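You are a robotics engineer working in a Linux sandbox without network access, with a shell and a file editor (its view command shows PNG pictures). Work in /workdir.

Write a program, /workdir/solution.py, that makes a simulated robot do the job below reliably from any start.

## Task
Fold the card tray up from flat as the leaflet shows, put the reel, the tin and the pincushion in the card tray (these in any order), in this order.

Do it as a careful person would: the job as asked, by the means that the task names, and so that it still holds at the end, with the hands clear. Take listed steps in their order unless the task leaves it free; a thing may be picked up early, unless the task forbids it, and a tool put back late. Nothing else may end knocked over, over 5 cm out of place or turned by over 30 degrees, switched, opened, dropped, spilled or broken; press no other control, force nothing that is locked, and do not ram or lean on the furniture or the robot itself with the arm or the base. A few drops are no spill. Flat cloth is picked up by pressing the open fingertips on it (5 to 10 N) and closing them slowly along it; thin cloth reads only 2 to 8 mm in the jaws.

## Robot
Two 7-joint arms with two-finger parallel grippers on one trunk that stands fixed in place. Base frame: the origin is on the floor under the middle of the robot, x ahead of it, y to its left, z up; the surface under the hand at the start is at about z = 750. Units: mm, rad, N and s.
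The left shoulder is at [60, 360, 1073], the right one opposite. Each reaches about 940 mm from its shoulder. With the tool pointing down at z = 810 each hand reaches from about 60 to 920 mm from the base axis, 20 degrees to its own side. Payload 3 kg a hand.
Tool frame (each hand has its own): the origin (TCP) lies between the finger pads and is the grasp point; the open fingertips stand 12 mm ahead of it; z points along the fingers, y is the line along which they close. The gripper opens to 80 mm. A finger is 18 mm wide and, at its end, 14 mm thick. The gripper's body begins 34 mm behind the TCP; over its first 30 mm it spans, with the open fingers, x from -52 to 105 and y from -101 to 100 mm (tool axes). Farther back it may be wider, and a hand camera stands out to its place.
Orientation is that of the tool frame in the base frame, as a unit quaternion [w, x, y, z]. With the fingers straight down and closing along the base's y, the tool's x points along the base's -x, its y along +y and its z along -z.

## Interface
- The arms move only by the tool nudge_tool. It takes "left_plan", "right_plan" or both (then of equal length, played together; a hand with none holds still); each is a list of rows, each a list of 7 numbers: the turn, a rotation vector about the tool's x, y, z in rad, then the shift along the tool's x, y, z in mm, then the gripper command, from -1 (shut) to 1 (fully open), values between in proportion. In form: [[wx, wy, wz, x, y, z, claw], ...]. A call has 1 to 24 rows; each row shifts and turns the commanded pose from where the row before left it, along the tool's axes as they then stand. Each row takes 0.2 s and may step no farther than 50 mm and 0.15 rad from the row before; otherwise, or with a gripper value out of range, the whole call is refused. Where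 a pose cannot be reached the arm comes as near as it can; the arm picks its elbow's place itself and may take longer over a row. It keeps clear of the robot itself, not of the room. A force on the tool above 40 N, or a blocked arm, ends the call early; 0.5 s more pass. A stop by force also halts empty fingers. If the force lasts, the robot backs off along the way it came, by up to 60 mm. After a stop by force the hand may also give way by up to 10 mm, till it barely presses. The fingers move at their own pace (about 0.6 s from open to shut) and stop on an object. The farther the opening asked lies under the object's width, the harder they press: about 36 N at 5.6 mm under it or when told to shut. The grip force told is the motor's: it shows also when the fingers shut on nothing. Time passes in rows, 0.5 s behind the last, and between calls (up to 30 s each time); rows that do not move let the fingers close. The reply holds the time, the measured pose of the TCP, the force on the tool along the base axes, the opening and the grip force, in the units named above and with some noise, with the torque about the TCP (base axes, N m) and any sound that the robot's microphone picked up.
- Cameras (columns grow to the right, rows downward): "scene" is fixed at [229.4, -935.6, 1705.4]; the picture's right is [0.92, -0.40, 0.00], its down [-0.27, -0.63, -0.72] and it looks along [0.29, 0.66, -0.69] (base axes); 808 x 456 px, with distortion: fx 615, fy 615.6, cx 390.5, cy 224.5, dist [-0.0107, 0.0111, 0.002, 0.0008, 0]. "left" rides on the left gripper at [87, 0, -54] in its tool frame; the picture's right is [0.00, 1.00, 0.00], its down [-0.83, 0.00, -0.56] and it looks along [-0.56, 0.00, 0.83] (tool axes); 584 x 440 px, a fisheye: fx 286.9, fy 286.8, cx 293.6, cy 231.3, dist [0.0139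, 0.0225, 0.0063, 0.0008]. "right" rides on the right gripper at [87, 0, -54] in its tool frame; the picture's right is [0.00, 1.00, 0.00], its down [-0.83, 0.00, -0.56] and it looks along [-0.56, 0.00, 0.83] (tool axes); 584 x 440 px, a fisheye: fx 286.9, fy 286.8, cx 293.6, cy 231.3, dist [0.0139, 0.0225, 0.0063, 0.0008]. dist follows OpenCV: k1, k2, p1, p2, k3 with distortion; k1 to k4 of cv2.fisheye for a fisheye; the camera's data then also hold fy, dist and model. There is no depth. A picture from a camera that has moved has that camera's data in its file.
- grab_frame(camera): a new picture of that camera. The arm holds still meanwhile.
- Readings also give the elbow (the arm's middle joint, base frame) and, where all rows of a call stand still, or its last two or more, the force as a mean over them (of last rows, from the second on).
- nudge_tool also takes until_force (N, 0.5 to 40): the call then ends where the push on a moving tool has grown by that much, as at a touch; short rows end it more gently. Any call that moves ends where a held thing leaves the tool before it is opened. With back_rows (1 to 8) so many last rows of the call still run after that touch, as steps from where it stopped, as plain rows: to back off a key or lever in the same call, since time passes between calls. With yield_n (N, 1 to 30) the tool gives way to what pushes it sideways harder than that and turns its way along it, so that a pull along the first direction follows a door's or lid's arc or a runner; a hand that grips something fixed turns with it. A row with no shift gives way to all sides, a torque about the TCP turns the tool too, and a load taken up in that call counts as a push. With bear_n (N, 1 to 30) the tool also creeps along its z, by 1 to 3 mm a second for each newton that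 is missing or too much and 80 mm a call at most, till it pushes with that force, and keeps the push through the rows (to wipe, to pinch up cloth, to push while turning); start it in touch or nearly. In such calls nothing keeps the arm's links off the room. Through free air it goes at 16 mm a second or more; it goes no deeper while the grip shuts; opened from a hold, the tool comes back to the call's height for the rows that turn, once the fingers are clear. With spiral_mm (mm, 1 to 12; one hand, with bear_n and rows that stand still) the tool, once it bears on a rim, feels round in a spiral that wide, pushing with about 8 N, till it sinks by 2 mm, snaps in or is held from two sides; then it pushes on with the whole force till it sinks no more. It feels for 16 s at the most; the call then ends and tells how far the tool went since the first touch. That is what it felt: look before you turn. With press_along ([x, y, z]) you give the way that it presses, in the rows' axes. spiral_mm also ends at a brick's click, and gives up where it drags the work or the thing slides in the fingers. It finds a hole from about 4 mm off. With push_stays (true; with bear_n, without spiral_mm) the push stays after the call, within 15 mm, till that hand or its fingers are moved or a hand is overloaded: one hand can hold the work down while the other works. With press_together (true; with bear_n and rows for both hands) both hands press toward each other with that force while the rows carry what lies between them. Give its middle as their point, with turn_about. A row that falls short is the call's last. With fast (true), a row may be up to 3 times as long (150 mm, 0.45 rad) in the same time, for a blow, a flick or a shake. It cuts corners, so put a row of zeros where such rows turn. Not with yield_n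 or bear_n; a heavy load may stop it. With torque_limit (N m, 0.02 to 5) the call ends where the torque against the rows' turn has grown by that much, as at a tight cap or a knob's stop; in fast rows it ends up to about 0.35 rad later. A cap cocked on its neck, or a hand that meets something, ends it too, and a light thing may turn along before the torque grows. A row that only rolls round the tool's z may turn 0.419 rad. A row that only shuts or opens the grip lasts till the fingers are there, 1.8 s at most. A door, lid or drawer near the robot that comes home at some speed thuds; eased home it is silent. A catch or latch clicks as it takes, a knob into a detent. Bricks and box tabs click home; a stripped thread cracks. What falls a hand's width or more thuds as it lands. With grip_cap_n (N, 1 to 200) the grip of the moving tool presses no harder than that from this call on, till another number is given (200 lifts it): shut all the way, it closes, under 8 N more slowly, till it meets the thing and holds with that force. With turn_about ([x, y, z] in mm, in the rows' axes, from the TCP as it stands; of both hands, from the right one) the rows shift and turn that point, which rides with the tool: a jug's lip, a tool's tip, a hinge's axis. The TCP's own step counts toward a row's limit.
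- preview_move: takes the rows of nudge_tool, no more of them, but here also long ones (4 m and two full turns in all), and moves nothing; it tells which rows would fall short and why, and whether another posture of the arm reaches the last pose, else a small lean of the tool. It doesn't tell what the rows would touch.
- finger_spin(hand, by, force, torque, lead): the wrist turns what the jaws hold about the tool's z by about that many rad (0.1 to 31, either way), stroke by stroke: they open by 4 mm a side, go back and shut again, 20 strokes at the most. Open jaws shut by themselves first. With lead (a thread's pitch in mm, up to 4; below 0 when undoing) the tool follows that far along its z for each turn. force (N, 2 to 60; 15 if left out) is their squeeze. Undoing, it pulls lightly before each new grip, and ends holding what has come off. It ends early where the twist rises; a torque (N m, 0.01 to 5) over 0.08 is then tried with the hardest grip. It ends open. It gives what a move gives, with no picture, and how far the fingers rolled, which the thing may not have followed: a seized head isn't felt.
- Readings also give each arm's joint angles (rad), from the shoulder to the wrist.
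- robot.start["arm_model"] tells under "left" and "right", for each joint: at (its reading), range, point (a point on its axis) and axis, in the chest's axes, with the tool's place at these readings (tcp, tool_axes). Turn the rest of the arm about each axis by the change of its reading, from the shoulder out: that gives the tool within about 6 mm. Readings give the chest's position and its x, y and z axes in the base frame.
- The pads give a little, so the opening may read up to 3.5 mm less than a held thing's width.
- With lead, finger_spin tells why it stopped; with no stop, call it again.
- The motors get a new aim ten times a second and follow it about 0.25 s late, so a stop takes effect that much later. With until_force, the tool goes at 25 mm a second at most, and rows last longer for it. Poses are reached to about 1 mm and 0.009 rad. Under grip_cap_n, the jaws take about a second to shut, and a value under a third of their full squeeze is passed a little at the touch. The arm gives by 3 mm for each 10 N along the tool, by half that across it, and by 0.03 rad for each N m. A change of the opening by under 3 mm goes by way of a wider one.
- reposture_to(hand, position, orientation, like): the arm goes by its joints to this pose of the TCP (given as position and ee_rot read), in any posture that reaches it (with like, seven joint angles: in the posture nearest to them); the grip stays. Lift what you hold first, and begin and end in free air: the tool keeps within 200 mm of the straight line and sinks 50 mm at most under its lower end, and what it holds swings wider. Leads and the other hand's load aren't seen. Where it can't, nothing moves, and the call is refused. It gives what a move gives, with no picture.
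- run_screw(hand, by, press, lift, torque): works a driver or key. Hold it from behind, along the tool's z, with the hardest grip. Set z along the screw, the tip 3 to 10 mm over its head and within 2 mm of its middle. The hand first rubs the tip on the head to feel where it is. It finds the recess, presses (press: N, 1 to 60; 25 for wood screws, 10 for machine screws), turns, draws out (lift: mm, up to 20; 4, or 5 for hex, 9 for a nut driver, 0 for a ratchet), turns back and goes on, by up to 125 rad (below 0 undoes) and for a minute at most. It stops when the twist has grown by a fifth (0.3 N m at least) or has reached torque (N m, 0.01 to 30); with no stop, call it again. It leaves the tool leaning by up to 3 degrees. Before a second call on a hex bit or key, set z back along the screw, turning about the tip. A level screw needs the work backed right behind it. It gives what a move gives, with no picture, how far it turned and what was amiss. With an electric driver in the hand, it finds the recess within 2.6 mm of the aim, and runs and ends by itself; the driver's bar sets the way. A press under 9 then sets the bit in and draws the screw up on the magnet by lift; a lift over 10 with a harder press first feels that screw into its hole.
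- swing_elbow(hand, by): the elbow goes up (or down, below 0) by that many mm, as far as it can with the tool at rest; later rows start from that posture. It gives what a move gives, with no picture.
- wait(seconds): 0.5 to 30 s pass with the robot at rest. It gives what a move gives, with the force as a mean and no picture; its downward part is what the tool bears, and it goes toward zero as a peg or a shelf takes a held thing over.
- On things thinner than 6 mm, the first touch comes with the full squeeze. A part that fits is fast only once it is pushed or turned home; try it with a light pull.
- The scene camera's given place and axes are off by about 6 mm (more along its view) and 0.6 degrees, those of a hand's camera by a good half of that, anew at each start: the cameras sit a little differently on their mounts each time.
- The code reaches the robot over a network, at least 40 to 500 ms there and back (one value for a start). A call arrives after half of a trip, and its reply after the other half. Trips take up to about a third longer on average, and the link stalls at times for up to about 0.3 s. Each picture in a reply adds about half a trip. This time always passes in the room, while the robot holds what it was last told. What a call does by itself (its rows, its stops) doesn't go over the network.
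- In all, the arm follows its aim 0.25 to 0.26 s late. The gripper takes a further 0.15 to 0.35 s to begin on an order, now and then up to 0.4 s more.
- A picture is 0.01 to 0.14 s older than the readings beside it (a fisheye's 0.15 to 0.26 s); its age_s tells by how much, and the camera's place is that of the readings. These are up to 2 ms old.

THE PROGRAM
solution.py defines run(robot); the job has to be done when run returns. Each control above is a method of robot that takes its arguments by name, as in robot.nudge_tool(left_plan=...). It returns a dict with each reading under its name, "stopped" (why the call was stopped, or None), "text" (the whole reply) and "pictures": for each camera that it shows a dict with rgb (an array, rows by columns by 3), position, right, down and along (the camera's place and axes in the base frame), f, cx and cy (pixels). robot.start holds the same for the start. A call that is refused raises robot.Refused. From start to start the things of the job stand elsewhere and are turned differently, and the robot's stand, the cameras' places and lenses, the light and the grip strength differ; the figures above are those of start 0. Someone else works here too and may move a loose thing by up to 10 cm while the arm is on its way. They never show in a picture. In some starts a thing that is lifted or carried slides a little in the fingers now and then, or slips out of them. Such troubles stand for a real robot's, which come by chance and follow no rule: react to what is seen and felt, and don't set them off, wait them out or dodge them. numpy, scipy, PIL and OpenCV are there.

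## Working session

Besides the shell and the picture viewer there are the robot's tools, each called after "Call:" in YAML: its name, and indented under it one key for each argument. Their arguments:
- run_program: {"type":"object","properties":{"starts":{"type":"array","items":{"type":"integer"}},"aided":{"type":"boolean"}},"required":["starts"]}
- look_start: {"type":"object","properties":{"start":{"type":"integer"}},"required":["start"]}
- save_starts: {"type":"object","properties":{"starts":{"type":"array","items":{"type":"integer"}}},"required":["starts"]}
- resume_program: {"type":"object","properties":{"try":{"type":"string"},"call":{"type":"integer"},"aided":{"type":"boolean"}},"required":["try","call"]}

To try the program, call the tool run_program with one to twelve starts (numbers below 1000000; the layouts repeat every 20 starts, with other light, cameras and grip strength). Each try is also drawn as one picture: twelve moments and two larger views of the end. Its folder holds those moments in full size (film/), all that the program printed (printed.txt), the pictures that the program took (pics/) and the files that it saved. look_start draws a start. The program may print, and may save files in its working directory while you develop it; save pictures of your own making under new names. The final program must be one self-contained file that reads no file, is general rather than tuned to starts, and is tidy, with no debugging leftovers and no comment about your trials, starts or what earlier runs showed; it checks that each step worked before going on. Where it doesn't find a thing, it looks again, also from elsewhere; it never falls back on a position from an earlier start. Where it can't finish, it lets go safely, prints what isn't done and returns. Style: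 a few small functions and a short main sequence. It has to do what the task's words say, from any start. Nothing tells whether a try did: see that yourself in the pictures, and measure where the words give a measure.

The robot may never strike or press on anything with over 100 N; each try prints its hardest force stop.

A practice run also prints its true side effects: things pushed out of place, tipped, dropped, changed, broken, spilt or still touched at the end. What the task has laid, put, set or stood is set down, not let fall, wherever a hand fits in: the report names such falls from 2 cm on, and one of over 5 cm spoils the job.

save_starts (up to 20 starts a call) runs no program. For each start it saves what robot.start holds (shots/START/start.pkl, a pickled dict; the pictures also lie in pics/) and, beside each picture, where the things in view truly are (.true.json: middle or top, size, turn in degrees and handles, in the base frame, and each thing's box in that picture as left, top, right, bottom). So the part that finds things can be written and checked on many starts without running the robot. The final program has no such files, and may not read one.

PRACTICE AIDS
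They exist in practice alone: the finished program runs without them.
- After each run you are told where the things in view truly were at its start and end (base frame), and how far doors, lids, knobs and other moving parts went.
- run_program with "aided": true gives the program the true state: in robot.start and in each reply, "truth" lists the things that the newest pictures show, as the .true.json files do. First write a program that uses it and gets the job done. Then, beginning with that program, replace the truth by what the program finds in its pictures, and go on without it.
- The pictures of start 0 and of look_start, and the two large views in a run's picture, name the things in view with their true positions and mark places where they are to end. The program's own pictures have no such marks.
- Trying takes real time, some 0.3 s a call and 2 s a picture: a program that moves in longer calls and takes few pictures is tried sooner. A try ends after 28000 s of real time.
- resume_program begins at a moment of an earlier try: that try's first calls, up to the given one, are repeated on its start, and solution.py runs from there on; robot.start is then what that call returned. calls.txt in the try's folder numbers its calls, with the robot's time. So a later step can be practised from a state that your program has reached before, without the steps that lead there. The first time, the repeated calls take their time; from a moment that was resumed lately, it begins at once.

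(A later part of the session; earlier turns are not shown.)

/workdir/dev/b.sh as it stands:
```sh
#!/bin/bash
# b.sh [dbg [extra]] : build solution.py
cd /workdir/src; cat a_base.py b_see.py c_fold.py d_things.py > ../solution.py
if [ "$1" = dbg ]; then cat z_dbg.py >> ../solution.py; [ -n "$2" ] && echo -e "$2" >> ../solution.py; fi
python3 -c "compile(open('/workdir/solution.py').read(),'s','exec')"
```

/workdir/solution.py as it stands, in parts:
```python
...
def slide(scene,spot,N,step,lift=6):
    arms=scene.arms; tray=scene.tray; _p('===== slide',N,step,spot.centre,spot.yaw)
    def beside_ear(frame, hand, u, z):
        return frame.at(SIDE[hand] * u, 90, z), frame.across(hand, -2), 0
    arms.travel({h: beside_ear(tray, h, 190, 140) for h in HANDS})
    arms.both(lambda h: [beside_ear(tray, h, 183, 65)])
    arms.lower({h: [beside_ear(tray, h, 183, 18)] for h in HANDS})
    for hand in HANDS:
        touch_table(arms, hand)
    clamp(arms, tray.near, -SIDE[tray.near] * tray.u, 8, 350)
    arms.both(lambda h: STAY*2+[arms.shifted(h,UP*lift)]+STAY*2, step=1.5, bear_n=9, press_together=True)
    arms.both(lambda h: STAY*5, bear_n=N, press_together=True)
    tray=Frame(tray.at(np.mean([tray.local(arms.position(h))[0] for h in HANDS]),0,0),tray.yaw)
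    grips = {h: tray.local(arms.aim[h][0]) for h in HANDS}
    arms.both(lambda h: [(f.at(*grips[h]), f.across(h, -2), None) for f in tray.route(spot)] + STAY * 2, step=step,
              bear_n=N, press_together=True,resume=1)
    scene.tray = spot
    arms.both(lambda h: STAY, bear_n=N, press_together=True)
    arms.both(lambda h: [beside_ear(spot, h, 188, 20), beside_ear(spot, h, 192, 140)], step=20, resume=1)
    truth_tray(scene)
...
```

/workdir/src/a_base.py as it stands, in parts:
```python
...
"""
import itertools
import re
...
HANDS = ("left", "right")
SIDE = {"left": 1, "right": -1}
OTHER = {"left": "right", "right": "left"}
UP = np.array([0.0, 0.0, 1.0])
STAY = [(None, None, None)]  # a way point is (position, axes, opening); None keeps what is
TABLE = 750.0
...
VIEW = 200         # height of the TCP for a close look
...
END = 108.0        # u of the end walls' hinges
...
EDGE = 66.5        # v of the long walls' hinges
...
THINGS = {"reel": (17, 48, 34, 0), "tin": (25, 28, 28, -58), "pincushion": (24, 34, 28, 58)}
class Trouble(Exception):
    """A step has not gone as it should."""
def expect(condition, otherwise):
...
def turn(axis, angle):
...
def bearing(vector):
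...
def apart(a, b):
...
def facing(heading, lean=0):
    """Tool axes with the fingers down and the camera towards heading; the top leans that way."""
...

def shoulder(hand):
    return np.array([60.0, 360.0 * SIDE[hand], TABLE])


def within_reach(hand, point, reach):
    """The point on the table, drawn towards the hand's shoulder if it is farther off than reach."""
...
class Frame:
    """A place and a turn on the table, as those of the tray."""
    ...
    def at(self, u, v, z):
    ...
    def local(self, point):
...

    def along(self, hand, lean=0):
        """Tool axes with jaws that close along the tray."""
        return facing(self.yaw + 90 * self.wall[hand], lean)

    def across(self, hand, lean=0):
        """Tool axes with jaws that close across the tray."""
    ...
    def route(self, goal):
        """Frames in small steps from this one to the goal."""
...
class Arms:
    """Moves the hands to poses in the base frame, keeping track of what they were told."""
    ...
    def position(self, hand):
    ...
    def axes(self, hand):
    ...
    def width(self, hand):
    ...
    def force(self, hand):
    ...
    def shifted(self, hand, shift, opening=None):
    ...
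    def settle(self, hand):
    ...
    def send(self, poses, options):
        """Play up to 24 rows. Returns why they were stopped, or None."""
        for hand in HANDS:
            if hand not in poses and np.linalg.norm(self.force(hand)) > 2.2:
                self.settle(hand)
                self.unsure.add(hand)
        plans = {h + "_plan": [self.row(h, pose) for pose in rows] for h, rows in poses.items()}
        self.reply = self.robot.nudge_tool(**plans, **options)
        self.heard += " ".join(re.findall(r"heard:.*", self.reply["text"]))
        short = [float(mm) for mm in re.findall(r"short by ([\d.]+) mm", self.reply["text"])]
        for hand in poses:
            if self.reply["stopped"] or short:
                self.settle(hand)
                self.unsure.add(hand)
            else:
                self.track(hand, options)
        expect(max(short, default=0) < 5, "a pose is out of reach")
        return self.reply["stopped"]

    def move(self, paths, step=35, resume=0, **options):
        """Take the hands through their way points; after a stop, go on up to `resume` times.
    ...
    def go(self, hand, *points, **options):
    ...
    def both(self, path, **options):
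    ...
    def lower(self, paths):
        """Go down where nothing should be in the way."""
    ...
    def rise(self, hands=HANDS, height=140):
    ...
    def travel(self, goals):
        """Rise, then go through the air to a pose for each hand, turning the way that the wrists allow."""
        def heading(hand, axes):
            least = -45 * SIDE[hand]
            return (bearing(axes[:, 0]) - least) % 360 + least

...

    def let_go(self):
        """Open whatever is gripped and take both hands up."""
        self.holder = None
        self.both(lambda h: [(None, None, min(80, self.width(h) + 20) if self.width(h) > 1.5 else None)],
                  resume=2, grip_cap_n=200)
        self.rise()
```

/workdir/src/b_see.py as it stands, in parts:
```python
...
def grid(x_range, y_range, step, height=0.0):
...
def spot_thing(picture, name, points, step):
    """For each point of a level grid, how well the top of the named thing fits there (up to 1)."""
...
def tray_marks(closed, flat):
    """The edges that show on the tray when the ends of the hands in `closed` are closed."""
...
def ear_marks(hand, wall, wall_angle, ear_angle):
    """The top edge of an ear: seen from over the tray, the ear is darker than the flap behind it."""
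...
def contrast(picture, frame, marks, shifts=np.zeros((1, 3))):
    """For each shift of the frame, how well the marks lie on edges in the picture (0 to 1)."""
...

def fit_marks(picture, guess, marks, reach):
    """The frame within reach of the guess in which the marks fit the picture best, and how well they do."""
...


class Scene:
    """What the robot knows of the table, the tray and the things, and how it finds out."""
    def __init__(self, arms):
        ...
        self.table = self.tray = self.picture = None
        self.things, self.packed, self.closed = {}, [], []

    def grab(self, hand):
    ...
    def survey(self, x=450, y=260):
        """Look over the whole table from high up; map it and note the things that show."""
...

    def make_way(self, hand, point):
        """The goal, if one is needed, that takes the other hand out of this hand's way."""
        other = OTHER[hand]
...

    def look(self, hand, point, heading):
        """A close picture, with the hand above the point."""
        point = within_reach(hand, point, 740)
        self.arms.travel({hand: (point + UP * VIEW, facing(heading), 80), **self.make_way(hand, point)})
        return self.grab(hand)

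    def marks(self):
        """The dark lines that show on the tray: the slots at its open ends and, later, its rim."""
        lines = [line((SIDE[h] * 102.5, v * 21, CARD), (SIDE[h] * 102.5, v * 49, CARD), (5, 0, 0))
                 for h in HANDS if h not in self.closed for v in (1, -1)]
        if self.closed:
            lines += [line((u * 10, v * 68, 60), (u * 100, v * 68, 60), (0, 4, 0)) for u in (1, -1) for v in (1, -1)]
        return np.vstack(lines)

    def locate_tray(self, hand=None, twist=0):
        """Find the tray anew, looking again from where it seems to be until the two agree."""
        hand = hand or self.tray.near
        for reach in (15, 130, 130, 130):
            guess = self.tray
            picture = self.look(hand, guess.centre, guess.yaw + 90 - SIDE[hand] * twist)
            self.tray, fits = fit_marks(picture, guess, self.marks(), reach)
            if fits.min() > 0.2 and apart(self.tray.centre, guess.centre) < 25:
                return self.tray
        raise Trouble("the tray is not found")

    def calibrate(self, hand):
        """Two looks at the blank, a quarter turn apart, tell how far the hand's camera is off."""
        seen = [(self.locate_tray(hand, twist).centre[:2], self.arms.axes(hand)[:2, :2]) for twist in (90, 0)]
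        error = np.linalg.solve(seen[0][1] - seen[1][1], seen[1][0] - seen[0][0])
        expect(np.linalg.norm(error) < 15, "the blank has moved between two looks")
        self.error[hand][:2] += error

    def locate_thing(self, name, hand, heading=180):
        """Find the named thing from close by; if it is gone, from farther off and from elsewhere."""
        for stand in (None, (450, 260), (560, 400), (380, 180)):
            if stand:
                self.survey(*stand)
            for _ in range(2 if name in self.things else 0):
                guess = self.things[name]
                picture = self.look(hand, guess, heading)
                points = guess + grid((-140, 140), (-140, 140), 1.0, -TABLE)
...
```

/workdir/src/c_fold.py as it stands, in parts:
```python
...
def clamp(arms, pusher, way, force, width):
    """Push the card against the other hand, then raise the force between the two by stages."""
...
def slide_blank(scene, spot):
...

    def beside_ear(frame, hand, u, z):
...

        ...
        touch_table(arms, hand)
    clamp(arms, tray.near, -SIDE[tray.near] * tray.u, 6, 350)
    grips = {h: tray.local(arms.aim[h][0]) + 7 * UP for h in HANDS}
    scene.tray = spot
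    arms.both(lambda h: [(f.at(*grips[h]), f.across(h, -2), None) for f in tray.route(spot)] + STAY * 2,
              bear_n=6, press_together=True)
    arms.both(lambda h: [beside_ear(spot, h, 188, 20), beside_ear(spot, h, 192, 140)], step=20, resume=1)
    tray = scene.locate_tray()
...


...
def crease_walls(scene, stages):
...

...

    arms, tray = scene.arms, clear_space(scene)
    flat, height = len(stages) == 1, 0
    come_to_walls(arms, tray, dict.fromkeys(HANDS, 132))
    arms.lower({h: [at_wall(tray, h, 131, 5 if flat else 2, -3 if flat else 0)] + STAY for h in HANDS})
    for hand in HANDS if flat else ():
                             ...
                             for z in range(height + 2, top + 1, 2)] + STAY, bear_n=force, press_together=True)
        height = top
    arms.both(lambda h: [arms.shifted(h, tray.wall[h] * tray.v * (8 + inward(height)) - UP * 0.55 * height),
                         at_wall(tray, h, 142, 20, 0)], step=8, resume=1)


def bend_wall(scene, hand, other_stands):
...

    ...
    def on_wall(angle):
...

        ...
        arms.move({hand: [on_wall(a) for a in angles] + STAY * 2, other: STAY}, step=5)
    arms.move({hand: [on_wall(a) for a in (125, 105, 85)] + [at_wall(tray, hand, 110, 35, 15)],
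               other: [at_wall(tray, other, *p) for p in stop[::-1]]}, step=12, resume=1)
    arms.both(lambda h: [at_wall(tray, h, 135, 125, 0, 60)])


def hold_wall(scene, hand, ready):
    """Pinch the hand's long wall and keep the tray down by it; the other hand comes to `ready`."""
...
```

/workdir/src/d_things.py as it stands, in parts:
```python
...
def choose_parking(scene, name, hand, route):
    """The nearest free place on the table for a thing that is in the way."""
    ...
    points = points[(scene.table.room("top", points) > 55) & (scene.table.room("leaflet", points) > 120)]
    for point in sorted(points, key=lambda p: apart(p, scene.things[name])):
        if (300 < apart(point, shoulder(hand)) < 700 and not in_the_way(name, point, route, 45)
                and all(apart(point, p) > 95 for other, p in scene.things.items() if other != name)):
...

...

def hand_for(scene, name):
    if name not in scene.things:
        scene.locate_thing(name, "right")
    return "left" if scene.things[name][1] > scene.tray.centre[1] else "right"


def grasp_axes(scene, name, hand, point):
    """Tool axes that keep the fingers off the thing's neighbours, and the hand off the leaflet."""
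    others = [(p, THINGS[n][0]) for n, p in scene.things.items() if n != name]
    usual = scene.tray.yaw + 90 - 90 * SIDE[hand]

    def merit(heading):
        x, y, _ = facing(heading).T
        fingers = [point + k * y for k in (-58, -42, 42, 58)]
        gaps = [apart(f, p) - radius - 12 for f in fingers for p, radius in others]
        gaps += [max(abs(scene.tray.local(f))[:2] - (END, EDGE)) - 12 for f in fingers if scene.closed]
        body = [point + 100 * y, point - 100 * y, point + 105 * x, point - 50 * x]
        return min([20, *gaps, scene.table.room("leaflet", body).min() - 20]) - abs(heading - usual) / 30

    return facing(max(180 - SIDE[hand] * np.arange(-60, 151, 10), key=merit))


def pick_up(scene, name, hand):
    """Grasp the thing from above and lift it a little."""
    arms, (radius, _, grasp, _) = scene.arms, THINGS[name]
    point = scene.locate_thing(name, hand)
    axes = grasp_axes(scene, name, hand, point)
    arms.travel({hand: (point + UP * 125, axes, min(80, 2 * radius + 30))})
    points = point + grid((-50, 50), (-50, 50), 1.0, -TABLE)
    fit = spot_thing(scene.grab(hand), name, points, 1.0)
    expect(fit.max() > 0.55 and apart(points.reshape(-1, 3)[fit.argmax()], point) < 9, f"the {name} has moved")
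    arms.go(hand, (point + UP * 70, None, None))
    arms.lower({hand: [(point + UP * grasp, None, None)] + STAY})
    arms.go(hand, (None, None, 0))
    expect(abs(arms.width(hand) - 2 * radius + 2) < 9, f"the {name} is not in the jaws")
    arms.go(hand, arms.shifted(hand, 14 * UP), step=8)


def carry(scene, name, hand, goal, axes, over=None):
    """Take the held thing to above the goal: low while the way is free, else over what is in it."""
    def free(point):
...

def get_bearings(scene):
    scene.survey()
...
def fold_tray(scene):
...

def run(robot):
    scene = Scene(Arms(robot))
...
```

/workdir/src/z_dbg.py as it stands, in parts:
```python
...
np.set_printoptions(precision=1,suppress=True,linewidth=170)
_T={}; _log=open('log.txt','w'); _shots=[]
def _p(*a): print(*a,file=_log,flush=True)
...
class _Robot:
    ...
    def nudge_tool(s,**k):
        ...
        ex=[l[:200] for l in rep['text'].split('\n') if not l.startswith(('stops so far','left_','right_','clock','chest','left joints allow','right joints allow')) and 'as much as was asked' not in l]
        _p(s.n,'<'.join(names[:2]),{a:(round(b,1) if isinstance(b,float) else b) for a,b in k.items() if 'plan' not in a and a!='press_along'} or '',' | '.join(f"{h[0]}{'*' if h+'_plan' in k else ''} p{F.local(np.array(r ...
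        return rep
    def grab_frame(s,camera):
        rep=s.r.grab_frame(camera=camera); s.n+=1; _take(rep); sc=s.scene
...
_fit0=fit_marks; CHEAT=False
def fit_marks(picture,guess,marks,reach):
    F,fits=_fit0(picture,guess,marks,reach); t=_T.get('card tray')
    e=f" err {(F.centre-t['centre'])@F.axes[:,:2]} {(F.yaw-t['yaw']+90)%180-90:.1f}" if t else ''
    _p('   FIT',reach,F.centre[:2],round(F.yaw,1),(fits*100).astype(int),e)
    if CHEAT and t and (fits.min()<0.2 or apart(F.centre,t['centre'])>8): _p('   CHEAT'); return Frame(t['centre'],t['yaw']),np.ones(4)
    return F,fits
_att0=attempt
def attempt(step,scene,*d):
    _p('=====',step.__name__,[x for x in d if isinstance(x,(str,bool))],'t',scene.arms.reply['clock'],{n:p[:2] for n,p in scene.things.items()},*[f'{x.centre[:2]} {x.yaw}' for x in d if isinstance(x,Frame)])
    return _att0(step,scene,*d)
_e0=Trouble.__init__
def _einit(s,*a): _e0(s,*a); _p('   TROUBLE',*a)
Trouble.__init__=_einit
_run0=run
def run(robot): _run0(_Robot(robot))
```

```bash
cd /workdir && cp -r src src_043 && python3 - <<'E'
def sub(s,a,b,new):
    i=s.index(a); j=s.index(b,i) if b else len(s); return s[:i]+new+s[j:]
# ---------- base
s=open('src/a_base.py').read()
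s=s.replace('''        self.reply = self.robot.nudge_tool(**plans, **options)
''','''        try:
            self.reply = self.robot.nudge_tool(**plans, **options)
        except self.robot.Refused as why:
            for hand in poses:
                self.settle(hand)
            raise Trouble(f"a move was refused: {why}")
''')
s=s.replace('''    def along(self, hand, lean=0):''','''    def outside(self, point):
        """How far the point lies outside the tray's walls; below 0, inside them."""
        return max(abs(self.local(point))[:2] - (END - 4, EDGE))

    def along(self, hand, lean=0):''')
s=s.replace('''def shoulder(hand):''','''def heading_of(hand, direction):
    """The bearing of a direction, within the full turn that the hand's wrist can make."""
    least = -45 * SIDE[hand]
    return (bearing(direction) - least) % 360 + least


def shoulder(hand):''')
s=sub(s,'        def heading(hand, axes):','    def let_go','''        def halfway(hand, position, axes, _):
            headings = [heading_of(hand, a[:, 0]) for a in (self.aim[hand][1], axes)]
            return (self.aim[hand][0] + position) / 2, facing(np.mean(headings)), None

        if min(self.aim[h][0][2] for h in goals) < TABLE + 125:
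            self.rise(goals)
        self.move({h: [halfway(h, *goal), goal] for h, goal in goals.items()}, step=45)

''')
open('src/a_base.py','w').write(s)
# ---------- scene
s=open('src/b_see.py').read()
s=s.replace('''        self.things, self.packed, self.closed = {}, [], []
''','''        self.things = {}                    # where each thing was last seen
        self.flat, self.closed = True, []   # the hands whose ends of the tray are closed
        self.load = None                    # the thing that is being carried, and the hand that has it
''')
s=sub(s,'    def make_way(self',None,'''    def look(self, hand, point, heading):
        """A close picture, with the hand above the point; the other hand makes way."""
        point, other = within_reach(hand, point, 760), OTHER[hand]
        goals = {hand: (point + UP * VIEW, facing(heading), 80)}
        if SIDE[other] * (self.arms.aim[other][0][1] - point[1]) < 320:
            aside = np.array([min(point[0], 500), point[1] + SIDE[other] * 350, TABLE + 230])
            goals[other] = (aside, facing(180), None)
        self.arms.travel(goals)
        return self.grab(hand)

    def shows(self, name):
        """Does the newest picture show the thing near where it was? If so, its place is noted."""
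        points = self.things[name] + grid((-140, 140), (-140, 140), 1.0, -TABLE)
        fit = spot_thing(self.picture, name, points, 1.0)
        if fit.max() > 0.55:
            self.things[name] = points[fit > fit.max() - 0.02].mean(0)
        return fit.max() > 0.55

    def locate_tray(self, hand=None, twist=0):
        """Find the tray anew, and the things around it; where it has moved, look again from over it."""
        hand, marks = hand or self.tray.near, tray_marks(self.closed, self.flat)
        for aside in (0, 0, 60, -60, 0):
            guess = self.tray
            picture = self.look(hand, guess.centre + aside * guess.v, guess.yaw + 90 - SIDE[hand] * twist)
            tray, fit = fit_marks(picture, guess, marks, 15)
            if fit < 0.3:
                tray, fit = fit_marks(picture, guess, marks, 120)
            if fit > 0.2:
                self.tray = tray
            if fit > 0.3 and apart(tray.centre, guess.centre) < 25:
                self.seen = [name for name in self.things if self.shows(name)]
                return tray
        raise Trouble("the tray is not found")

    def calibrate(self, hand):
        """Two looks at the blank, a quarter turn apart, tell how far the hand's camera is off."""
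        seen = [(self.locate_tray(hand, twist).centre[:2], self.arms.axes(hand)[:2, :2]) for twist in (90, 0)]
        error = np.linalg.solve(seen[0][1] - seen[1][1], seen[1][0] - seen[0][0])
        expect(np.linalg.norm(error) < 15, "the blank has moved between two looks")
        self.error[hand][:2] += error

    def ears_folded(self, hand):
        return all(max(contrast(self.picture, self.tray, ear_marks(hand, wall, *angles))[0]
                       for angles in itertools.product(range(65, 90, 5), range(70, 110, 4))) > 0.45
                   for wall in (1, -1))

    def search(self, name):
        """Look for a lost thing from high up, from one place after another."""
        for stand in ((450, 260), (560, 400), (380, 180)):
            self.survey(*stand)
            if name in self.things:
                return
        raise Trouble(f"the {name} is not found")
''')
s=s.replace("self.things = {}                    # where each thing was last seen","self.things, self.seen = {}, []     # where each thing was last seen; those seen with the tray")
open('src/b_see.py','w').write(s)
# ---------- fold
s=open('src/c_fold.py').read()
s=sub(s,"    clamp(arms, tray.near, -SIDE[tray.near] * tray.u, 6, 350)","    arms.both(lambda h: [beside_ear(spot, h, 188, 20)",'''    clamp(arms, tray.near, -SIDE[tray.near] * tray.u, 8, 350)
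    arms.both(lambda h: STAY * 2 + [arms.shifted(h, 6 * UP)] + STAY * 2, step=1.5, bear_n=9, press_together=True)
    arms.both(lambda h: STAY * 5, bear_n=15, press_together=True)
    tray = Frame(tray.at(np.mean([tray.local(arms.position(h))[0] for h in HANDS]), 0, 0), tray.yaw)
    grips = {h: tray.local(arms.aim[h][0]) for h in HANDS}
    for frame in tray.route(spot)[6::6] + [spot]:
        scene.tray = frame
    arms.both(lambda h: [(f.at(*grips[h]), f.across(h, -2), None) for f in tray.route(spot)] + STAY * 2,
              step=12, bear_n=15, press_together=True)
''').replace('''    for frame in tray.route(spot)[6::6] + [spot]:
        scene.tray = frame
''','''    scene.tray = spot
''')
s=s.replace('''    flat, height = len(stages) == 1, 0
''','''    flat, height = len(stages) == 1, 0
    scene.flat = False
''')
s=s.replace('''        height = top
''','''        height = top
    expect(abs(arms.force(tray.near) @ tray.v) > 5, "the long edges have slipped off the fingers")
''')
s=s.replace('''    arms.move({hand: [on_wall(a) for a in (125, 105, 85)]''','''    expect(np.linalg.norm(arms.force(hand)) > 3, "the long wall is not felt")
    arms.move({hand: [on_wall(a) for a in (125, 105, 85)]''')
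s=s.replace('''                step=12, resume=1)
    arms.let_go()
''','''                step=12, resume=1)
    arms.let_go()
    scene.locate_tray()
    expect(scene.ears_folded(hand), "an ear has not stayed folded")
''')
open('src/c_fold.py','w').write(s)
# ---------- things
s=open('src/d_things.py').read()
s=s.replace('''    for point in sorted(points, key=lambda p: apart(p, scene.things[name])):
        if (300''','''    points = points[SIDE[hand] * (points[:, 1] - scene.things[name][1]) > -60]
    for point in sorted(points, key=lambda p: apart(p, scene.things[name])):
        if (300''')
s=sub(s,'def hand_for(scene','def get_bearings','''def hand_for(scene, name):
    if name not in scene.things:
        scene.search(name)
    return "left" if scene.things[name][1] > 0 else "right"


def gap(scene, name, point):
    """The room between a point and the nearest of the other things or the tray's walls."""
    gaps = [apart(point, p) - THINGS[n][0] for n, p in scene.things.items() if n != name]
    return min(gaps + [abs(scene.tray.outside(point)) - 4 if scene.closed else 99])


def lean_for(hand, point):
    """The lean of the tool that it takes to reach a far point."""
    return float(np.clip((apart(point, shoulder(hand)) - 775) / 4, 0, 24))


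def grasp_heading(scene, name, hand, point):
    """A heading that keeps the fingers off the thing's neighbours, and the hand off the leaflet."""
    def merit(heading):
        x, y, _ = facing(heading).T
        fingers = [point + (THINGS[name][0] + k) * way * y for k in (15, 28) for way in (1, -1)]
        body = [point + 100 * y, point - 100 * y, point + 105 * x, point - 50 * x]
        room = min(20, *(gap(scene, name, f) - 11 for f in fingers), scene.table.room("leaflet", body).min() - 20)
        return room - abs(heading - usual) / 30

    usual, choices = heading_of(hand, SIDE[hand] * scene.tray.u), 180 - SIDE[hand] * np.arange(-60, 151, 10)
    if lean_for(hand, point):
        usual = heading_of(hand, shoulder(hand) - point)
        choices = usual + np.arange(-20, 21, 10)
    return max(choices, key=merit)


def locate_thing(scene, name):
    """Find the thing from close by. Returns the hand for it, its place and the heading to grasp it with."""
    for _ in range(4):
        hand = hand_for(scene, name)
        guess = scene.things[name]
        scene.look(hand, guess, grasp_heading(scene, name, hand, guess))
        if not scene.shows(name):
            scene.search(name)
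        elif apart(scene.things[name], guess) < 40:
            return hand, scene.things[name], grasp_heading(scene, name, hand, scene.things[name])
    raise Trouble(f"the {name} is not found from close by")


def pick_up(scene, name, hand, point, heading):
    """Grasp the thing from above and lift it a little."""
    arms, (radius, _, grasp, _) = scene.arms, THINGS[name]
    arms.travel({hand: (point + UP * 125, facing(heading, lean_for(hand, point)), min(80, 2 * radius + 30))})
    scene.grab(hand)
    expect(scene.shows(name) and apart(scene.things[name], point) < 9, f"the {name} has moved")
    arms.go(hand, (point + UP * 75, None, None))
    arms.lower({hand: [(point + UP * grasp, None, None)] + STAY})
    arms.go(hand, (None, None, 0))
    expect(abs(arms.width(hand) - 2 * radius + 2) < 9, f"the {name} is not in the jaws")
    scene.load = (name, hand, point, heading)
    arms.go(hand, arms.shifted(hand, 14 * UP), step=8)


def carry(scene, name, hand, goal, heading):
    """Take the held thing to above the goal: low while the way is free, then over what is in it."""
    def pose(share, height):
        return (start + share * (goal - start) + UP * (THINGS[name][2] + height),
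                turn(UP, share * (heading - heading_of(hand, axes[:, 0]))) @ axes, None)

    def free(share):
        point = pose(share, 0)[0]
        return gap(scene, name, point) > 55 and scene.tray.outside(point) > 0 and scene.table.room("top", point) > 20

    arms, (start, axes, _) = scene.arms, scene.arms.aim[hand]
    start = np.array([*start[:2], TABLE])
    low = [0, *itertools.takewhile(free, np.linspace(0, 1, 41))][-1]
    height = 14 if low == 1 else 78
    arms.go(hand, pose(low / 2, 14), pose(low, 14), pose(low, height), pose((low + 1) / 2, height), pose(1, height),
            *STAY, step=25)
    expect(arms.width(hand) > 2 * THINGS[name][0] - 12, f"the {name} has slipped out")
    scene.things[name] = goal


def set_down(scene, name, hand):
    """Lower the held thing till it stands, and open."""
    arms, grasp = scene.arms, THINGS[name][2]
    arms.go(hand, arms.shifted(hand, -UP * (arms.aim[hand][0][2] - TABLE - grasp + 6)), step=3, until_force=3)
    expect(arms.position(hand)[2] < TABLE + grasp + 22, f"the {name} has come down on something")
    scene.load = None
    arms.go(hand, (None, None, min(80, arms.width(hand) + 14)), *STAY)
    arms.rise([hand])


def set_aside(scene, name, route):
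    hand, point, heading = locate_thing(scene, name)
    goal = choose_parking(scene, name, hand, route)
    pick_up(scene, name, hand, point, heading)
    carry(scene, name, hand, goal, heading if lean_for(hand, point) else grasp_heading(scene, name, hand, goal))
    set_down(scene, name, hand)
    locate_thing(scene, name)


def choose_place(scene, name):
    """The thing's own place in the tray or, if another thing is there, the nearest with room."""
    def merit(point):
        return min(8, gap(scene, name, point) - radius) - apart(point, scene.tray.at(u, 0, 0)) / 30

    radius, _, _, u = THINGS[name]
    return max((scene.tray.at(a, b, 0) for a in range(-66, 67, 2) for b in (-10, 0, 10)), key=merit)


def packed(scene):
    return [n for n in scene.seen if len(scene.closed) == 2 and scene.tray.outside(scene.things[n]) < -10]


def put_in(scene, name):
    tray = scene.locate_tray(hand_for(scene, name))
    hand, point, heading = locate_thing(scene, name)
    if lean_for(hand, point):
        set_aside(scene, name, [tray])
        hand, point, heading = locate_thing(scene, name)
    pick_up(scene, name, hand, point, heading)
    carry(scene, name, hand, choose_place(scene, name), heading_of(hand, SIDE[hand] * tray.u))
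    set_down(scene, name, hand)
    scene.locate_tray(hand)
    expect(name in packed(scene), f"the {name} is not in the tray")


# ---------------------------------------------------------------- the job

def let_go_safely(scene):
    """Put a thing that is still held back where it came from; then open and rise."""
    load, scene.load = scene.load, None
    if load:
        name, hand, point, heading = load
        scene.things[name] = np.array([*scene.arms.position(hand)[:2], TABLE])
        if scene.arms.width(hand) > 20:
            with contextlib.suppress(Trouble):
                scene.arms.rise([hand], THINGS[name][2] + 78)
                scene.arms.go(hand, (point + UP * (THINGS[name][2] + 78), None, None), step=25)
                scene.things[name] = point
                set_down(scene, name, hand)
    scene.arms.let_go()


def attempt(step, scene, *details):
    """Do a step; where it goes wrong, let go and begin it again."""
    for left in reversed(range(6)):
        try:
            return step(scene, *details)
        except Trouble as trouble:
            print(f"{step.__name__}: {trouble}")
            let_go_safely(scene)
            if not left:
                raise


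''')
s=sub(s,'def run(robot)',None,'''def fill_tray(scene):
    """Put in each thing that is not seen in the tray; one that fails does not hold up the others."""
    for name in 2 * list(THINGS):
        if name not in packed(scene):
            with contextlib.suppress(Trouble):
                attempt(put_in, scene, name)


def run(robot):
    scene = Scene(Arms(robot))
    with contextlib.suppress(Trouble):
        attempt(get_bearings, scene)
        fold_tray(scene)
        fill_tray(scene)
    undone = [f"the {name} is not in the tray" for name in THINGS if name not in packed(scene)]
    if len(scene.closed) < 2:
        undone.insert(0, "the tray is not folded")
    print("Not done: " + "; ".join(undone) if undone else "The tray is folded and the three things are in it.")
''')
open('src/d_things.py','w').write(s)
s=open('src/a_base.py').read()
s=s.replace("import itertools","import contextlib\nimport itertools")
open('src/a_base.py','w').write(s)
# ---------- debug
s=open('src/z_dbg.py').read()
s=sub(s,"def fit_marks(","_att0=",'''def fit_marks(picture,guess,marks,reach):
    F,fit=_fit0(picture,guess,marks,reach); t=_T.get('card tray')
    e=f" err {(F.centre-t['centre'])@F.axes[:,:2]} {(F.yaw-t['yaw']+90)%180-90:.1f}" if t else ''
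    _p('   FIT',reach,F.centre[:2],round(F.yaw,1),round(fit,2),e)
    return F,fit
_ef0=Scene.ears_folded
def _ef(s,hand):
    _p('   EARS',[[round(max(contrast(s.picture,s.tray,ear_marks(h,wall,*a))[0] for a in itertools.product(range(65,90,5),range(70,110,4))),2).item() for wall in (1,-1)] for h in (hand,OTHER[hand])]); return _ef0(s,hand)
Scene.ears_folded=_ef
_sh0=Scene.shows
def _sh(s,name):
    r=_sh0(s,name); t=_T.get(name); _p('   SHOWS',name,r,s.things[name][:2],'err',(s.things[name]-t['centre'])[:2] if t and not t.get('old') else None, 'tilt %s'%t.get('tilt') if t and t.get('tilt') else ''); return r
Scene.shows=_sh
''')
s=s.replace('''w{rep[h+'_grip_width']}" for h in HANDS)''','''w{rep[h+'_grip_width']} e{rep[h+'_elbow'][2]-750:.0f}" for h in HANDS)''')
s=s.replace("_shots=[]","_shots=[]; _jl=open('joints.txt','w')").replace("        return rep\n    def grab","        print(s.n,names[0],*rep['left_joint angles'],*rep['right_joint angles'],*rep['left_elbow'],*rep['right_elbow'],file=_jl,flush=True)\n        return rep\n    def grab")
open('src/z_dbg.py','w').write(s)
E
dev/b.sh dbg; python3 -m pyflakes solution.py 2>/dev/null | head
```

```text
(no output)
```

Call:
run_program:
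  starts: [19,16,9,15]
  aided: true

```text
start 19: the program ran to its end; ended at 106 s after 70 calls; force stops 0; side effects: none; picture: runs/046_start19/film.png
truly, at the start (base frame, mm): card tray middle [469.0, 57.0, 751.0], turned -71.0 degrees; reel middle [433.0, -280.0, 774.0], turned 157.0 degrees; card tray inside top [473.0, 59.0, 753.0], turned -71.0 degrees; tin middle [354.0, -244.0, 764.0], turned -71.0 degrees; pincushion middle [462.0, 339.0, 767.0], turned 63.0 degrees; card tray left back ear middle [513.0, 216.0, 751.0], turned to 0.0 degrees (shut 90.0, open 0.0); card tray back wall middle [559.0, 89.0, 751.0], turned to 0.0 degrees (shut 90.0, open 0.0); card tray left outer wall middle [423.0, 187.0, 751.0], turned to 0.0 degrees (shut 90.0, open 0.0); card tray left wall top middle [413.0, 218.0, 751.0], turned to 0.0 degrees (shut 90.0, open 0.0); card tray left inner wall middle [402.0, 248.0, 751.0], turned to 0.0 degrees (shut 90.0, open 0.0); card tray right inner wall middle [535.0, -133.0, 751.0], turned to 0.0 degrees (shut 90.0, open 0.0); leaflet middle [748.0, 42.0, 883.0], turned -92.0 degrees; card tray right wall top middle [525.0, -103.0, 751.0], turned to 0.0 degrees (shut 90.0, open 0.0); card tray left front ear middle [335.0, 154.0, 751.0], turned to 0.0 degrees (shut 90.0, open 0.0); card tray right outer wall middle [514.0, -72.0, 751.0], turned to 0.0 degrees (shut 90.0, open 0.0); card tray front wall middle [378.0, 26.0, 751.0], turned to 0.0 degrees (shut 90.0, open 0.0)
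truly, at the end (base frame, mm): card tray middle [422.0, 41.0, 752.0], turned -56.0 degrees; reel middle [434.0, -325.0, 774.0], turned 156.0 degrees; card tray inside top [426.0, 43.0, 753.0], turned -56.0 degrees; tin middle [354.0, -244.0, 764.0], turned -71.0 degrees; pincushion middle [482.0, 362.0, 767.0], turned 63.0 degrees; card tray left front ear middle [269.0, 99.0, 752.0], turned to 0.6 degrees (shut 90.0, open 0.0); card tray right front ear middle [420.0, -124.0, 752.0], turned to 0.6 degrees (shut 90.0, open 0.0); card tray left wall top middle [327.0, 181.0, 752.0], turned to -0.0 degrees (shut 90.0, open 0.0); card tray left inner wall middle [309.0, 207.0, 751.0], turned to -0.0 degrees (shut 90.0, open 0.0); card tray left outer wall middle [345.0, 154.0, 752.0], turned to 0.0 degrees (shut 90.0, open 0.0); card tray right inner wall middle [536.0, -126.0, 752.0], turned to 0.0 degrees (shut 90.0, open 0.0); card tray right wall top middle [518.0, -100.0, 751.0], turned to 0.0 degrees (shut 90.0, open 0.0); card tray right outer wall middle [500.0, -73.0, 752.0], turned to -0.0 degrees (shut 90.0, open 0.0); card tray front wall middle [343.0, -13.0, 752.0], turned to -0.0 degrees (shut 90.0, open 0.0); card tray left back ear middle [424.0, 205.0, 752.0], turned to 0.0 degrees (shut 90.0, open 0.0); card tray right back ear middle [576.0, -18.0, 752.0], turned to 0.0 degrees (shut 90.0, open 0.0)
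truly, parts that move: card tray left back ear turns from 90 (shut) to 0 (open) degrees: 0 at the start, 0 to 0 on the way, 0 at the end; card tray back wall turns from 90 (shut) to 0 (open) degrees: 0 at the start, 0 to 0 on the way, 0 at the end; card tray left outer wall turns from 90 (shut) to 0 (open) degrees: 0 at the start, 0 to 0 on the way, 0 at the end; card tray left wall top turns from 90 (shut) to 0 (open) degrees: 0 at the start, 0 to 0 on the way, -0 at the end; card tray left inner wall turns from 90 (shut) to 0 (open) degrees: 0 at the start, 0 to 0 on the way, -0 at the end; card tray right inner wall turns from 90 (shut) to 0 (open) degrees: 0 at the start, 0 to 0 on the way, 0 at the end; card tray right wall top turns from 90 (shut) to 0 (open) degrees: 0 at the start, 0 to 0 on the way, 0 at the end; card tray left front ear turns from 90 (shut) to 0 (open) degrees: 0 at the start, 0 to 4.8 on the way, 0.6 at the end
slide_blank: a pose is out of reach
Not done: the tray is not folded; the reel is not in the tray; the tin is not in the tray; the pincushion is not in the tray

start 16: the program ran to its end; ended at 487 s after 225 calls; force stops 0; side effects: none; picture: runs/046_start16/film.png
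truly, at the start (base frame, mm): card tray middle [733.0, -23.0, 751.0], turned 97.0 degrees; reel middle [639.0, -372.0, 774.0], turned 175.0 degrees; card tray inside top [729.0, -24.0, 753.0], turned 97.0 degrees; tin middle [745.0, -346.0, 764.0], turned -84.0 degrees; pincushion middle [851.0, 274.0, 767.0], turned 144.0 degrees; card tray right back ear middle [623.0, 99.0, 751.0], turned to 0.0 degrees (shut 90.0, open 0.0); card tray right inner wall middle [709.0, 177.0, 751.0], turned to 0.0 degrees (shut 90.0, open 0.0); card tray right wall top middle [712.0, 145.0, 751.0], turned to 0.0 degrees (shut 90.0, open 0.0); card tray right outer wall middle [716.0, 113.0, 751.0], turned to 0.0 degrees (shut 90.0, open 0.0); card tray left back ear middle [656.0, -169.0, 751.0], turned to 0.0 degrees (shut 90.0, open 0.0); card tray left inner wall middle [758.0, -224.0, 751.0], turned to 0.0 degrees (shut 90.0, open 0.0); card tray left wall top middle [754.0, -192.0, 751.0], turned to 0.0 degrees (shut 90.0, open 0.0); card tray back wall middle [638.0, -35.0, 751.0], turned to 0.0 degrees (shut 90.0, open 0.0); card tray left outer wall middle [750.0, -160.0, 751.0], turned to 0.0 degrees (shut 90.0, open 0.0); card tray right front ear middle [810.0, 122.0, 751.0], turned to 0.0 degrees (shut 90.0, open 0.0)
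truly, at the end (base frame, mm): card tray middle [609.0, 35.0, 751.0], turned 45.0 degrees; reel middle [639.0, -372.0, 774.0], turned 175.0 degrees; card tray inside top [607.0, 37.0, 753.0], turned 45.0 degrees; tin middle [745.0, -346.0, 764.0], turned -84.0 degrees; pincushion middle [851.0, 274.0, 767.0], turned 144.0 degrees; card tray right back ear middle [657.0, 142.0, 783.0], turned to 81.0 degrees (shut 90.0, open 0.0); card tray left front ear middle [576.0, -122.0, 771.0], turned to -1.3 degrees (shut 90.0, open 0.0); card tray back wall middle [559.0, 84.0, 780.0], turned to 81.9 degrees (shut 90.0, open 0.0); card tray right outer wall middle [706.0, 132.0, 752.0], turned to 0.1 degrees (shut 90.0, open 0.0); card tray right front ear middle [732.0, 68.0, 792.0], turned to 81.1 degrees (shut 90.0, open 0.0); card tray right wall top middle [729.0, 155.0, 752.0], turned to 0.2 degrees (shut 90.0, open 0.0); card tray left outer wall middle [513.0, -63.0, 752.0], turned to 0.0 degrees (shut 90.0, open 0.0); card tray left wall top middle [490.0, -86.0, 752.0], turned to 0.0 degrees (shut 90.0, open 0.0); card tray left inner wall middle [468.0, -109.0, 752.0], turned to 0.0 degrees (shut 90.0, open 0.0); card tray left back ear middle [507.0, -10.0, 783.0], turned to 92.4 degrees (shut 90.0, open 0.0); card tray front wall middle [671.0, -26.0, 773.0], turned to 47.2 degrees (shut 90.0, open 0.0)
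truly, parts that move: card tray right back ear turns from 90 (shut) to 0 (open) degrees: 0 at the start, -6 to 153.4 on the way, 81 at the end; card tray right inner wall turns from 90 (shut) to 0 (open) degrees: 0 at the start, 0 to 0 on the way, -0 at the end; card tray right wall top turns from 90 (shut) to 0 (open) degrees: 0 at the start, 0 to 0.3 on the way, 0.2 at the end; card tray right outer wall turns from 90 (shut) to 0 (open) degrees: 0 at the start, 0 to 0.4 on the way, 0.1 at the end; card tray left back ear turns from 90 (shut) to 0 (open) degrees: 0 at the start, -6 to 159.6 on the way, 92.4 at the end; card tray left inner wall turns from 90 (shut) to 0 (open) degrees: 0 at the start, 0 to 0 on the way, 0 at the end; card tray left wall top turns from 90 (shut) to 0 (open) degrees: 0 at the start, 0 to 0.1 on the way, 0 at the end; card tray back wall turns from 90 (shut) to 0 (open) degrees: 0 at the start, 0 to 139.1 on the way, 81.9 at the end
fold_ears: something is in the way of the fingers
fold_ears: something is in the way of the fingers
fold_ears: something is in the way of the fingers
fold_ears: something is in the way of the fingers
fold_ears: an ear has not stayed folded
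fold_ears: something is in the way of the fingers
Not done: the tray is not folded; the reel is not in the tray; the tin is not in the tray; the pincushion is not in the tray

start 9: the program ran to its end; ended at 657 s after 357 calls; force stops 0; side effects: none; picture: runs/046_start9/film.png
truly, at the start (base frame, mm): card tray middle [656.0, -37.0, 751.0], turned -145.0 degrees; reel middle [653.0, -291.0, 774.0], turned -69.0 degrees; card tray inside top [658.0, -41.0, 753.0], turned -145.0 degrees; tin middle [573.0, -301.0, 764.0], turned -111.0 degrees; pincushion middle [568.0, 366.0, 767.0], turned 149.0 degrees; card tray left front ear middle [713.0, 117.0, 751.0], turned to 0.0 degrees (shut 90.0, open 0.0); card tray right inner wall middle [490.0, -152.0, 751.0], turned to 0.0 degrees (shut 90.0, open 0.0); card tray front wall middle [601.0, 41.0, 751.0], turned to 0.0 degrees (shut 90.0, open 0.0); card tray right wall top middle [516.0, -134.0, 751.0], turned to 0.0 degrees (shut 90.0, open 0.0); card tray right back ear middle [598.0, -192.0, 751.0], turned to 0.0 degrees (shut 90.0, open 0.0); card tray right outer wall middle [543.0, -116.0, 751.0], turned to 0.0 degrees (shut 90.0, open 0.0); card tray left outer wall middle [769.0, 41.0, 751.0], turned to 0.0 degrees (shut 90.0, open 0.0); card tray left wall top middle [795.0, 59.0, 751.0], turned to 0.0 degrees (shut 90.0, open 0.0); card tray left inner wall middle [822.0, 77.0, 751.0], turned to 0.0 degrees (shut 90.0, open 0.0); card tray right front ear middle [491.0, -36.0, 751.0], turned to 0.0 degrees (shut 90.0, open 0.0); card tray back wall middle [710.0, -116.0, 751.0], turned to 0.0 degrees (shut 90.0, open 0.0)
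truly, at the end (base frame, mm): card tray middle [591.0, 15.0, 751.0], turned -125.0 degrees; reel middle [591.0, 15.0, 777.0], turned -74.0 degrees; card tray inside top [595.0, 13.0, 753.0], turned -125.0 degrees; tin middle [559.0, -30.0, 767.0], turned -115.0 degrees; pincushion middle [620.0, 62.0, 770.0], turned 143.0 degrees; card tray left wall top middle [651.0, 102.0, 810.0], turned to 87.3 degrees (shut 90.0, open 0.0); card tray right wall top middle [531.0, -71.0, 810.0], turned to 83.8 degrees (shut 90.0, open 0.0); card tray back wall middle [648.0, -24.0, 781.0], turned to 85.7 degrees (shut 90.0, open 0.0); card tray front wall middle [537.0, 53.0, 781.0], turned to 89.6 degrees (shut 90.0, open 0.0); card tray left inner wall middle [649.0, 99.0, 781.0], turned to 92.0 degrees (shut 90.0, open 0.0); card tray right inner wall middle [534.0, -68.0, 782.0], turned to 95.4 degrees (shut 90.0, open 0.0); card tray left outer wall middle [653.0, 105.0, 781.0], turned to 89.5 degrees (shut 90.0, open 0.0); card tray left back ear middle [683.0, 80.0, 781.0], turned to 89.5 degrees (shut 90.0, open 0.0); card tray right outer wall middle [530.0, -74.0, 781.0], turned to 89.5 degrees (shut 90.0, open 0.0); card tray left front ear middle [621.0, 123.0, 779.0], turned to 89.6 degrees (shut 90.0, open 0.0); card tray right front ear middle [501.0, -50.0, 779.0], turned to 89.6 degrees (shut 90.0, open 0.0)
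truly, parts that move: card tray left front ear turns from 90 (shut) to 0 (open) degrees: 0 at the start, -7 to 151 on the way, 89.6 at the end; card tray right inner wall turns from 90 (shut) to 0 (open) degrees: 0 at the start, 0 to 107.1 on the way, 95.4 at the end; card tray front wall turns from 90 (shut) to 0 (open) degrees: 0 at the start, 0 to 140.6 on the way, 89.6 at the end; card tray right wall top turns from 90 (shut) to 0 (open) degrees: 0 at the start, 0 to 97.4 on the way, 83.8 at the end; card tray right back ear turns from 90 (shut) to 0 (open) degrees: 0 at the start, 0 to 149.2 on the way, 89.5 at the end; card tray right outer wall turns from 90 (shut) to 0 (open) degrees: 0 at the start, 0 to 90.4 on the way, 89.5 at the end; card tray left outer wall turns from 90 (shut) to 0 (open) degrees: 0 at the start, 0 to 90.5 on the way, 89.5 at the end; card tray left wall top turns from 90 (shut) to 0 (open) degrees: 0 at the start, 0 to 87.9 on the way, 87.3 at the end
bend_wall: the long wall is not felt
The tray is folded and the three things are in it.

start 15: the program ran to its end; ended at 546 s after 274 calls; force stops 0; side effects: none; picture: runs/046_start15/film.png
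truly, at the start (base frame, mm): card tray middle [634.0, 183.0, 751.0], turned 132.0 degrees; reel middle [585.0, -284.0, 774.0], turned 46.0 degrees; card tray inside top [631.0, 180.0, 753.0], turned 132.0 degrees; tin middle [647.0, -110.0, 764.0], turned -26.0 degrees; pincushion middle [734.0, 381.0, 767.0], turned 94.0 degrees; card tray right outer wall middle [542.0, 285.0, 751.0], turned to 0.0 degrees (shut 90.0, open 0.0); card tray right front ear middle [614.0, 346.0, 751.0], turned to 0.0 degrees (shut 90.0, open 0.0); card tray right wall top middle [520.0, 309.0, 751.0], turned to 0.0 degrees (shut 90.0, open 0.0); card tray front wall middle [705.0, 247.0, 751.0], turned to 0.0 degrees (shut 90.0, open 0.0); card tray right inner wall middle [499.0, 332.0, 751.0], turned to 0.0 degrees (shut 90.0, open 0.0); card tray right back ear middle [474.0, 219.0, 751.0], turned to 0.0 degrees (shut 90.0, open 0.0); card tray back wall middle [564.0, 118.0, 751.0], turned to 0.0 degrees (shut 90.0, open 0.0); card tray left back ear middle [655.0, 20.0, 751.0], turned to 0.0 degrees (shut 90.0, open 0.0); card tray left front ear middle [795.0, 146.0, 751.0], turned to 0.0 degrees (shut 90.0, open 0.0); card tray left outer wall middle [727.0, 81.0, 751.0], turned to 0.0 degrees (shut 90.0, open 0.0); card tray left inner wall middle [770.0, 33.0, 751.0], turned to 0.0 degrees (shut 90.0, open 0.0)
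truly, at the end (base frame, mm): card tray middle [579.0, 14.0, 751.0], turned 130.0 degrees; reel middle [585.0, -284.0, 774.0], turned 46.0 degrees; card tray inside top [575.0, 12.0, 753.0], turned 130.0 degrees; tin middle [523.0, -204.0, 764.0], turned -26.0 degrees; pincushion middle [734.0, 381.0, 767.0], turned 94.0 degrees; card tray back wall middle [524.0, -31.0, 780.0], turned to 82.2 degrees (shut 90.0, open 0.0); card tray front wall middle [646.0, 71.0, 771.0], turned to 41.4 degrees (shut 90.0, open 0.0); card tray right back ear middle [481.0, 68.0, 783.0], turned to 92.6 degrees (shut 90.0, open 0.0); card tray left back ear middle [617.0, -96.0, 783.0], turned to 82.1 degrees (shut 90.0, open 0.0); card tray left front ear middle [701.0, -27.0, 792.0], turned to 80.1 degrees (shut 90.0, open 0.0); card tray right outer wall middle [490.0, 120.0, 751.0], turned to 0.0 degrees (shut 90.0, open 0.0); card tray right front ear middle [560.0, 174.0, 769.0], turned to -1.5 degrees (shut 90.0, open 0.0); card tray left outer wall middle [667.0, -91.0, 752.0], turned to 0.1 degrees (shut 90.0, open 0.0); card tray right wall top middle [470.0, 145.0, 752.0], turned to 0.0 degrees (shut 90.0, open 0.0); card tray left wall top middle [687.0, -116.0, 752.0], turned to 0.7 degrees (shut 90.0, open 0.0); card tray right inner wall middle [449.0, 169.0, 752.0], turned to 0.0 degrees (shut 90.0, open 0.0)
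truly, parts that move: card tray right outer wall turns from 90 (shut) to 0 (open) degrees: 0 at the start, 0 to 0.9 on the way, 0 at the end; card tray right front ear turns from 90 (shut) to 0 (open) degrees: 0 at the start, -3 to 0 on the way, -1.5 at the end; card tray right wall top turns from 90 (shut) to 0 (open) degrees: 0 at the start, 0 to 0.1 on the way, 0 at the end; card tray front wall turns from 90 (shut) to 0 (open) degrees: 0 at the start, 0 to 108.6 on the way, 41.4 at the end; card tray right inner wall turns from 90 (shut) to 0 (open) degrees: 0 at the start, 0 to 0.1 on the way, 0 at the end; card tray right back ear turns from 90 (shut) to 0 (open) degrees: 0 at the start, -6.9 to 160.7 on the way, 92.6 at the end; card tray back wall turns from 90 (shut) to 0 (open) degrees: 0 at the start, 0 to 139.7 on the way, 82.2 at the end; card tray left back ear turns from 90 (shut) to 0 (open) degrees: 0 at the start, -6.9 to 155.1 on the way, 82.1 at the end
fold_ears: something is in the way of the fingers
fold_ears: an ear has not stayed folded
fold_ears: an ear has not stayed folded
fold_ears: an ear has not stayed folded
fold_ears: an ear has not stayed folded
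fold_ears: an ear has not stayed folded
Not done: the tray is not folded; the reel is not in the tray; the tin is not in the tray; the pincushion is not in the tray
```

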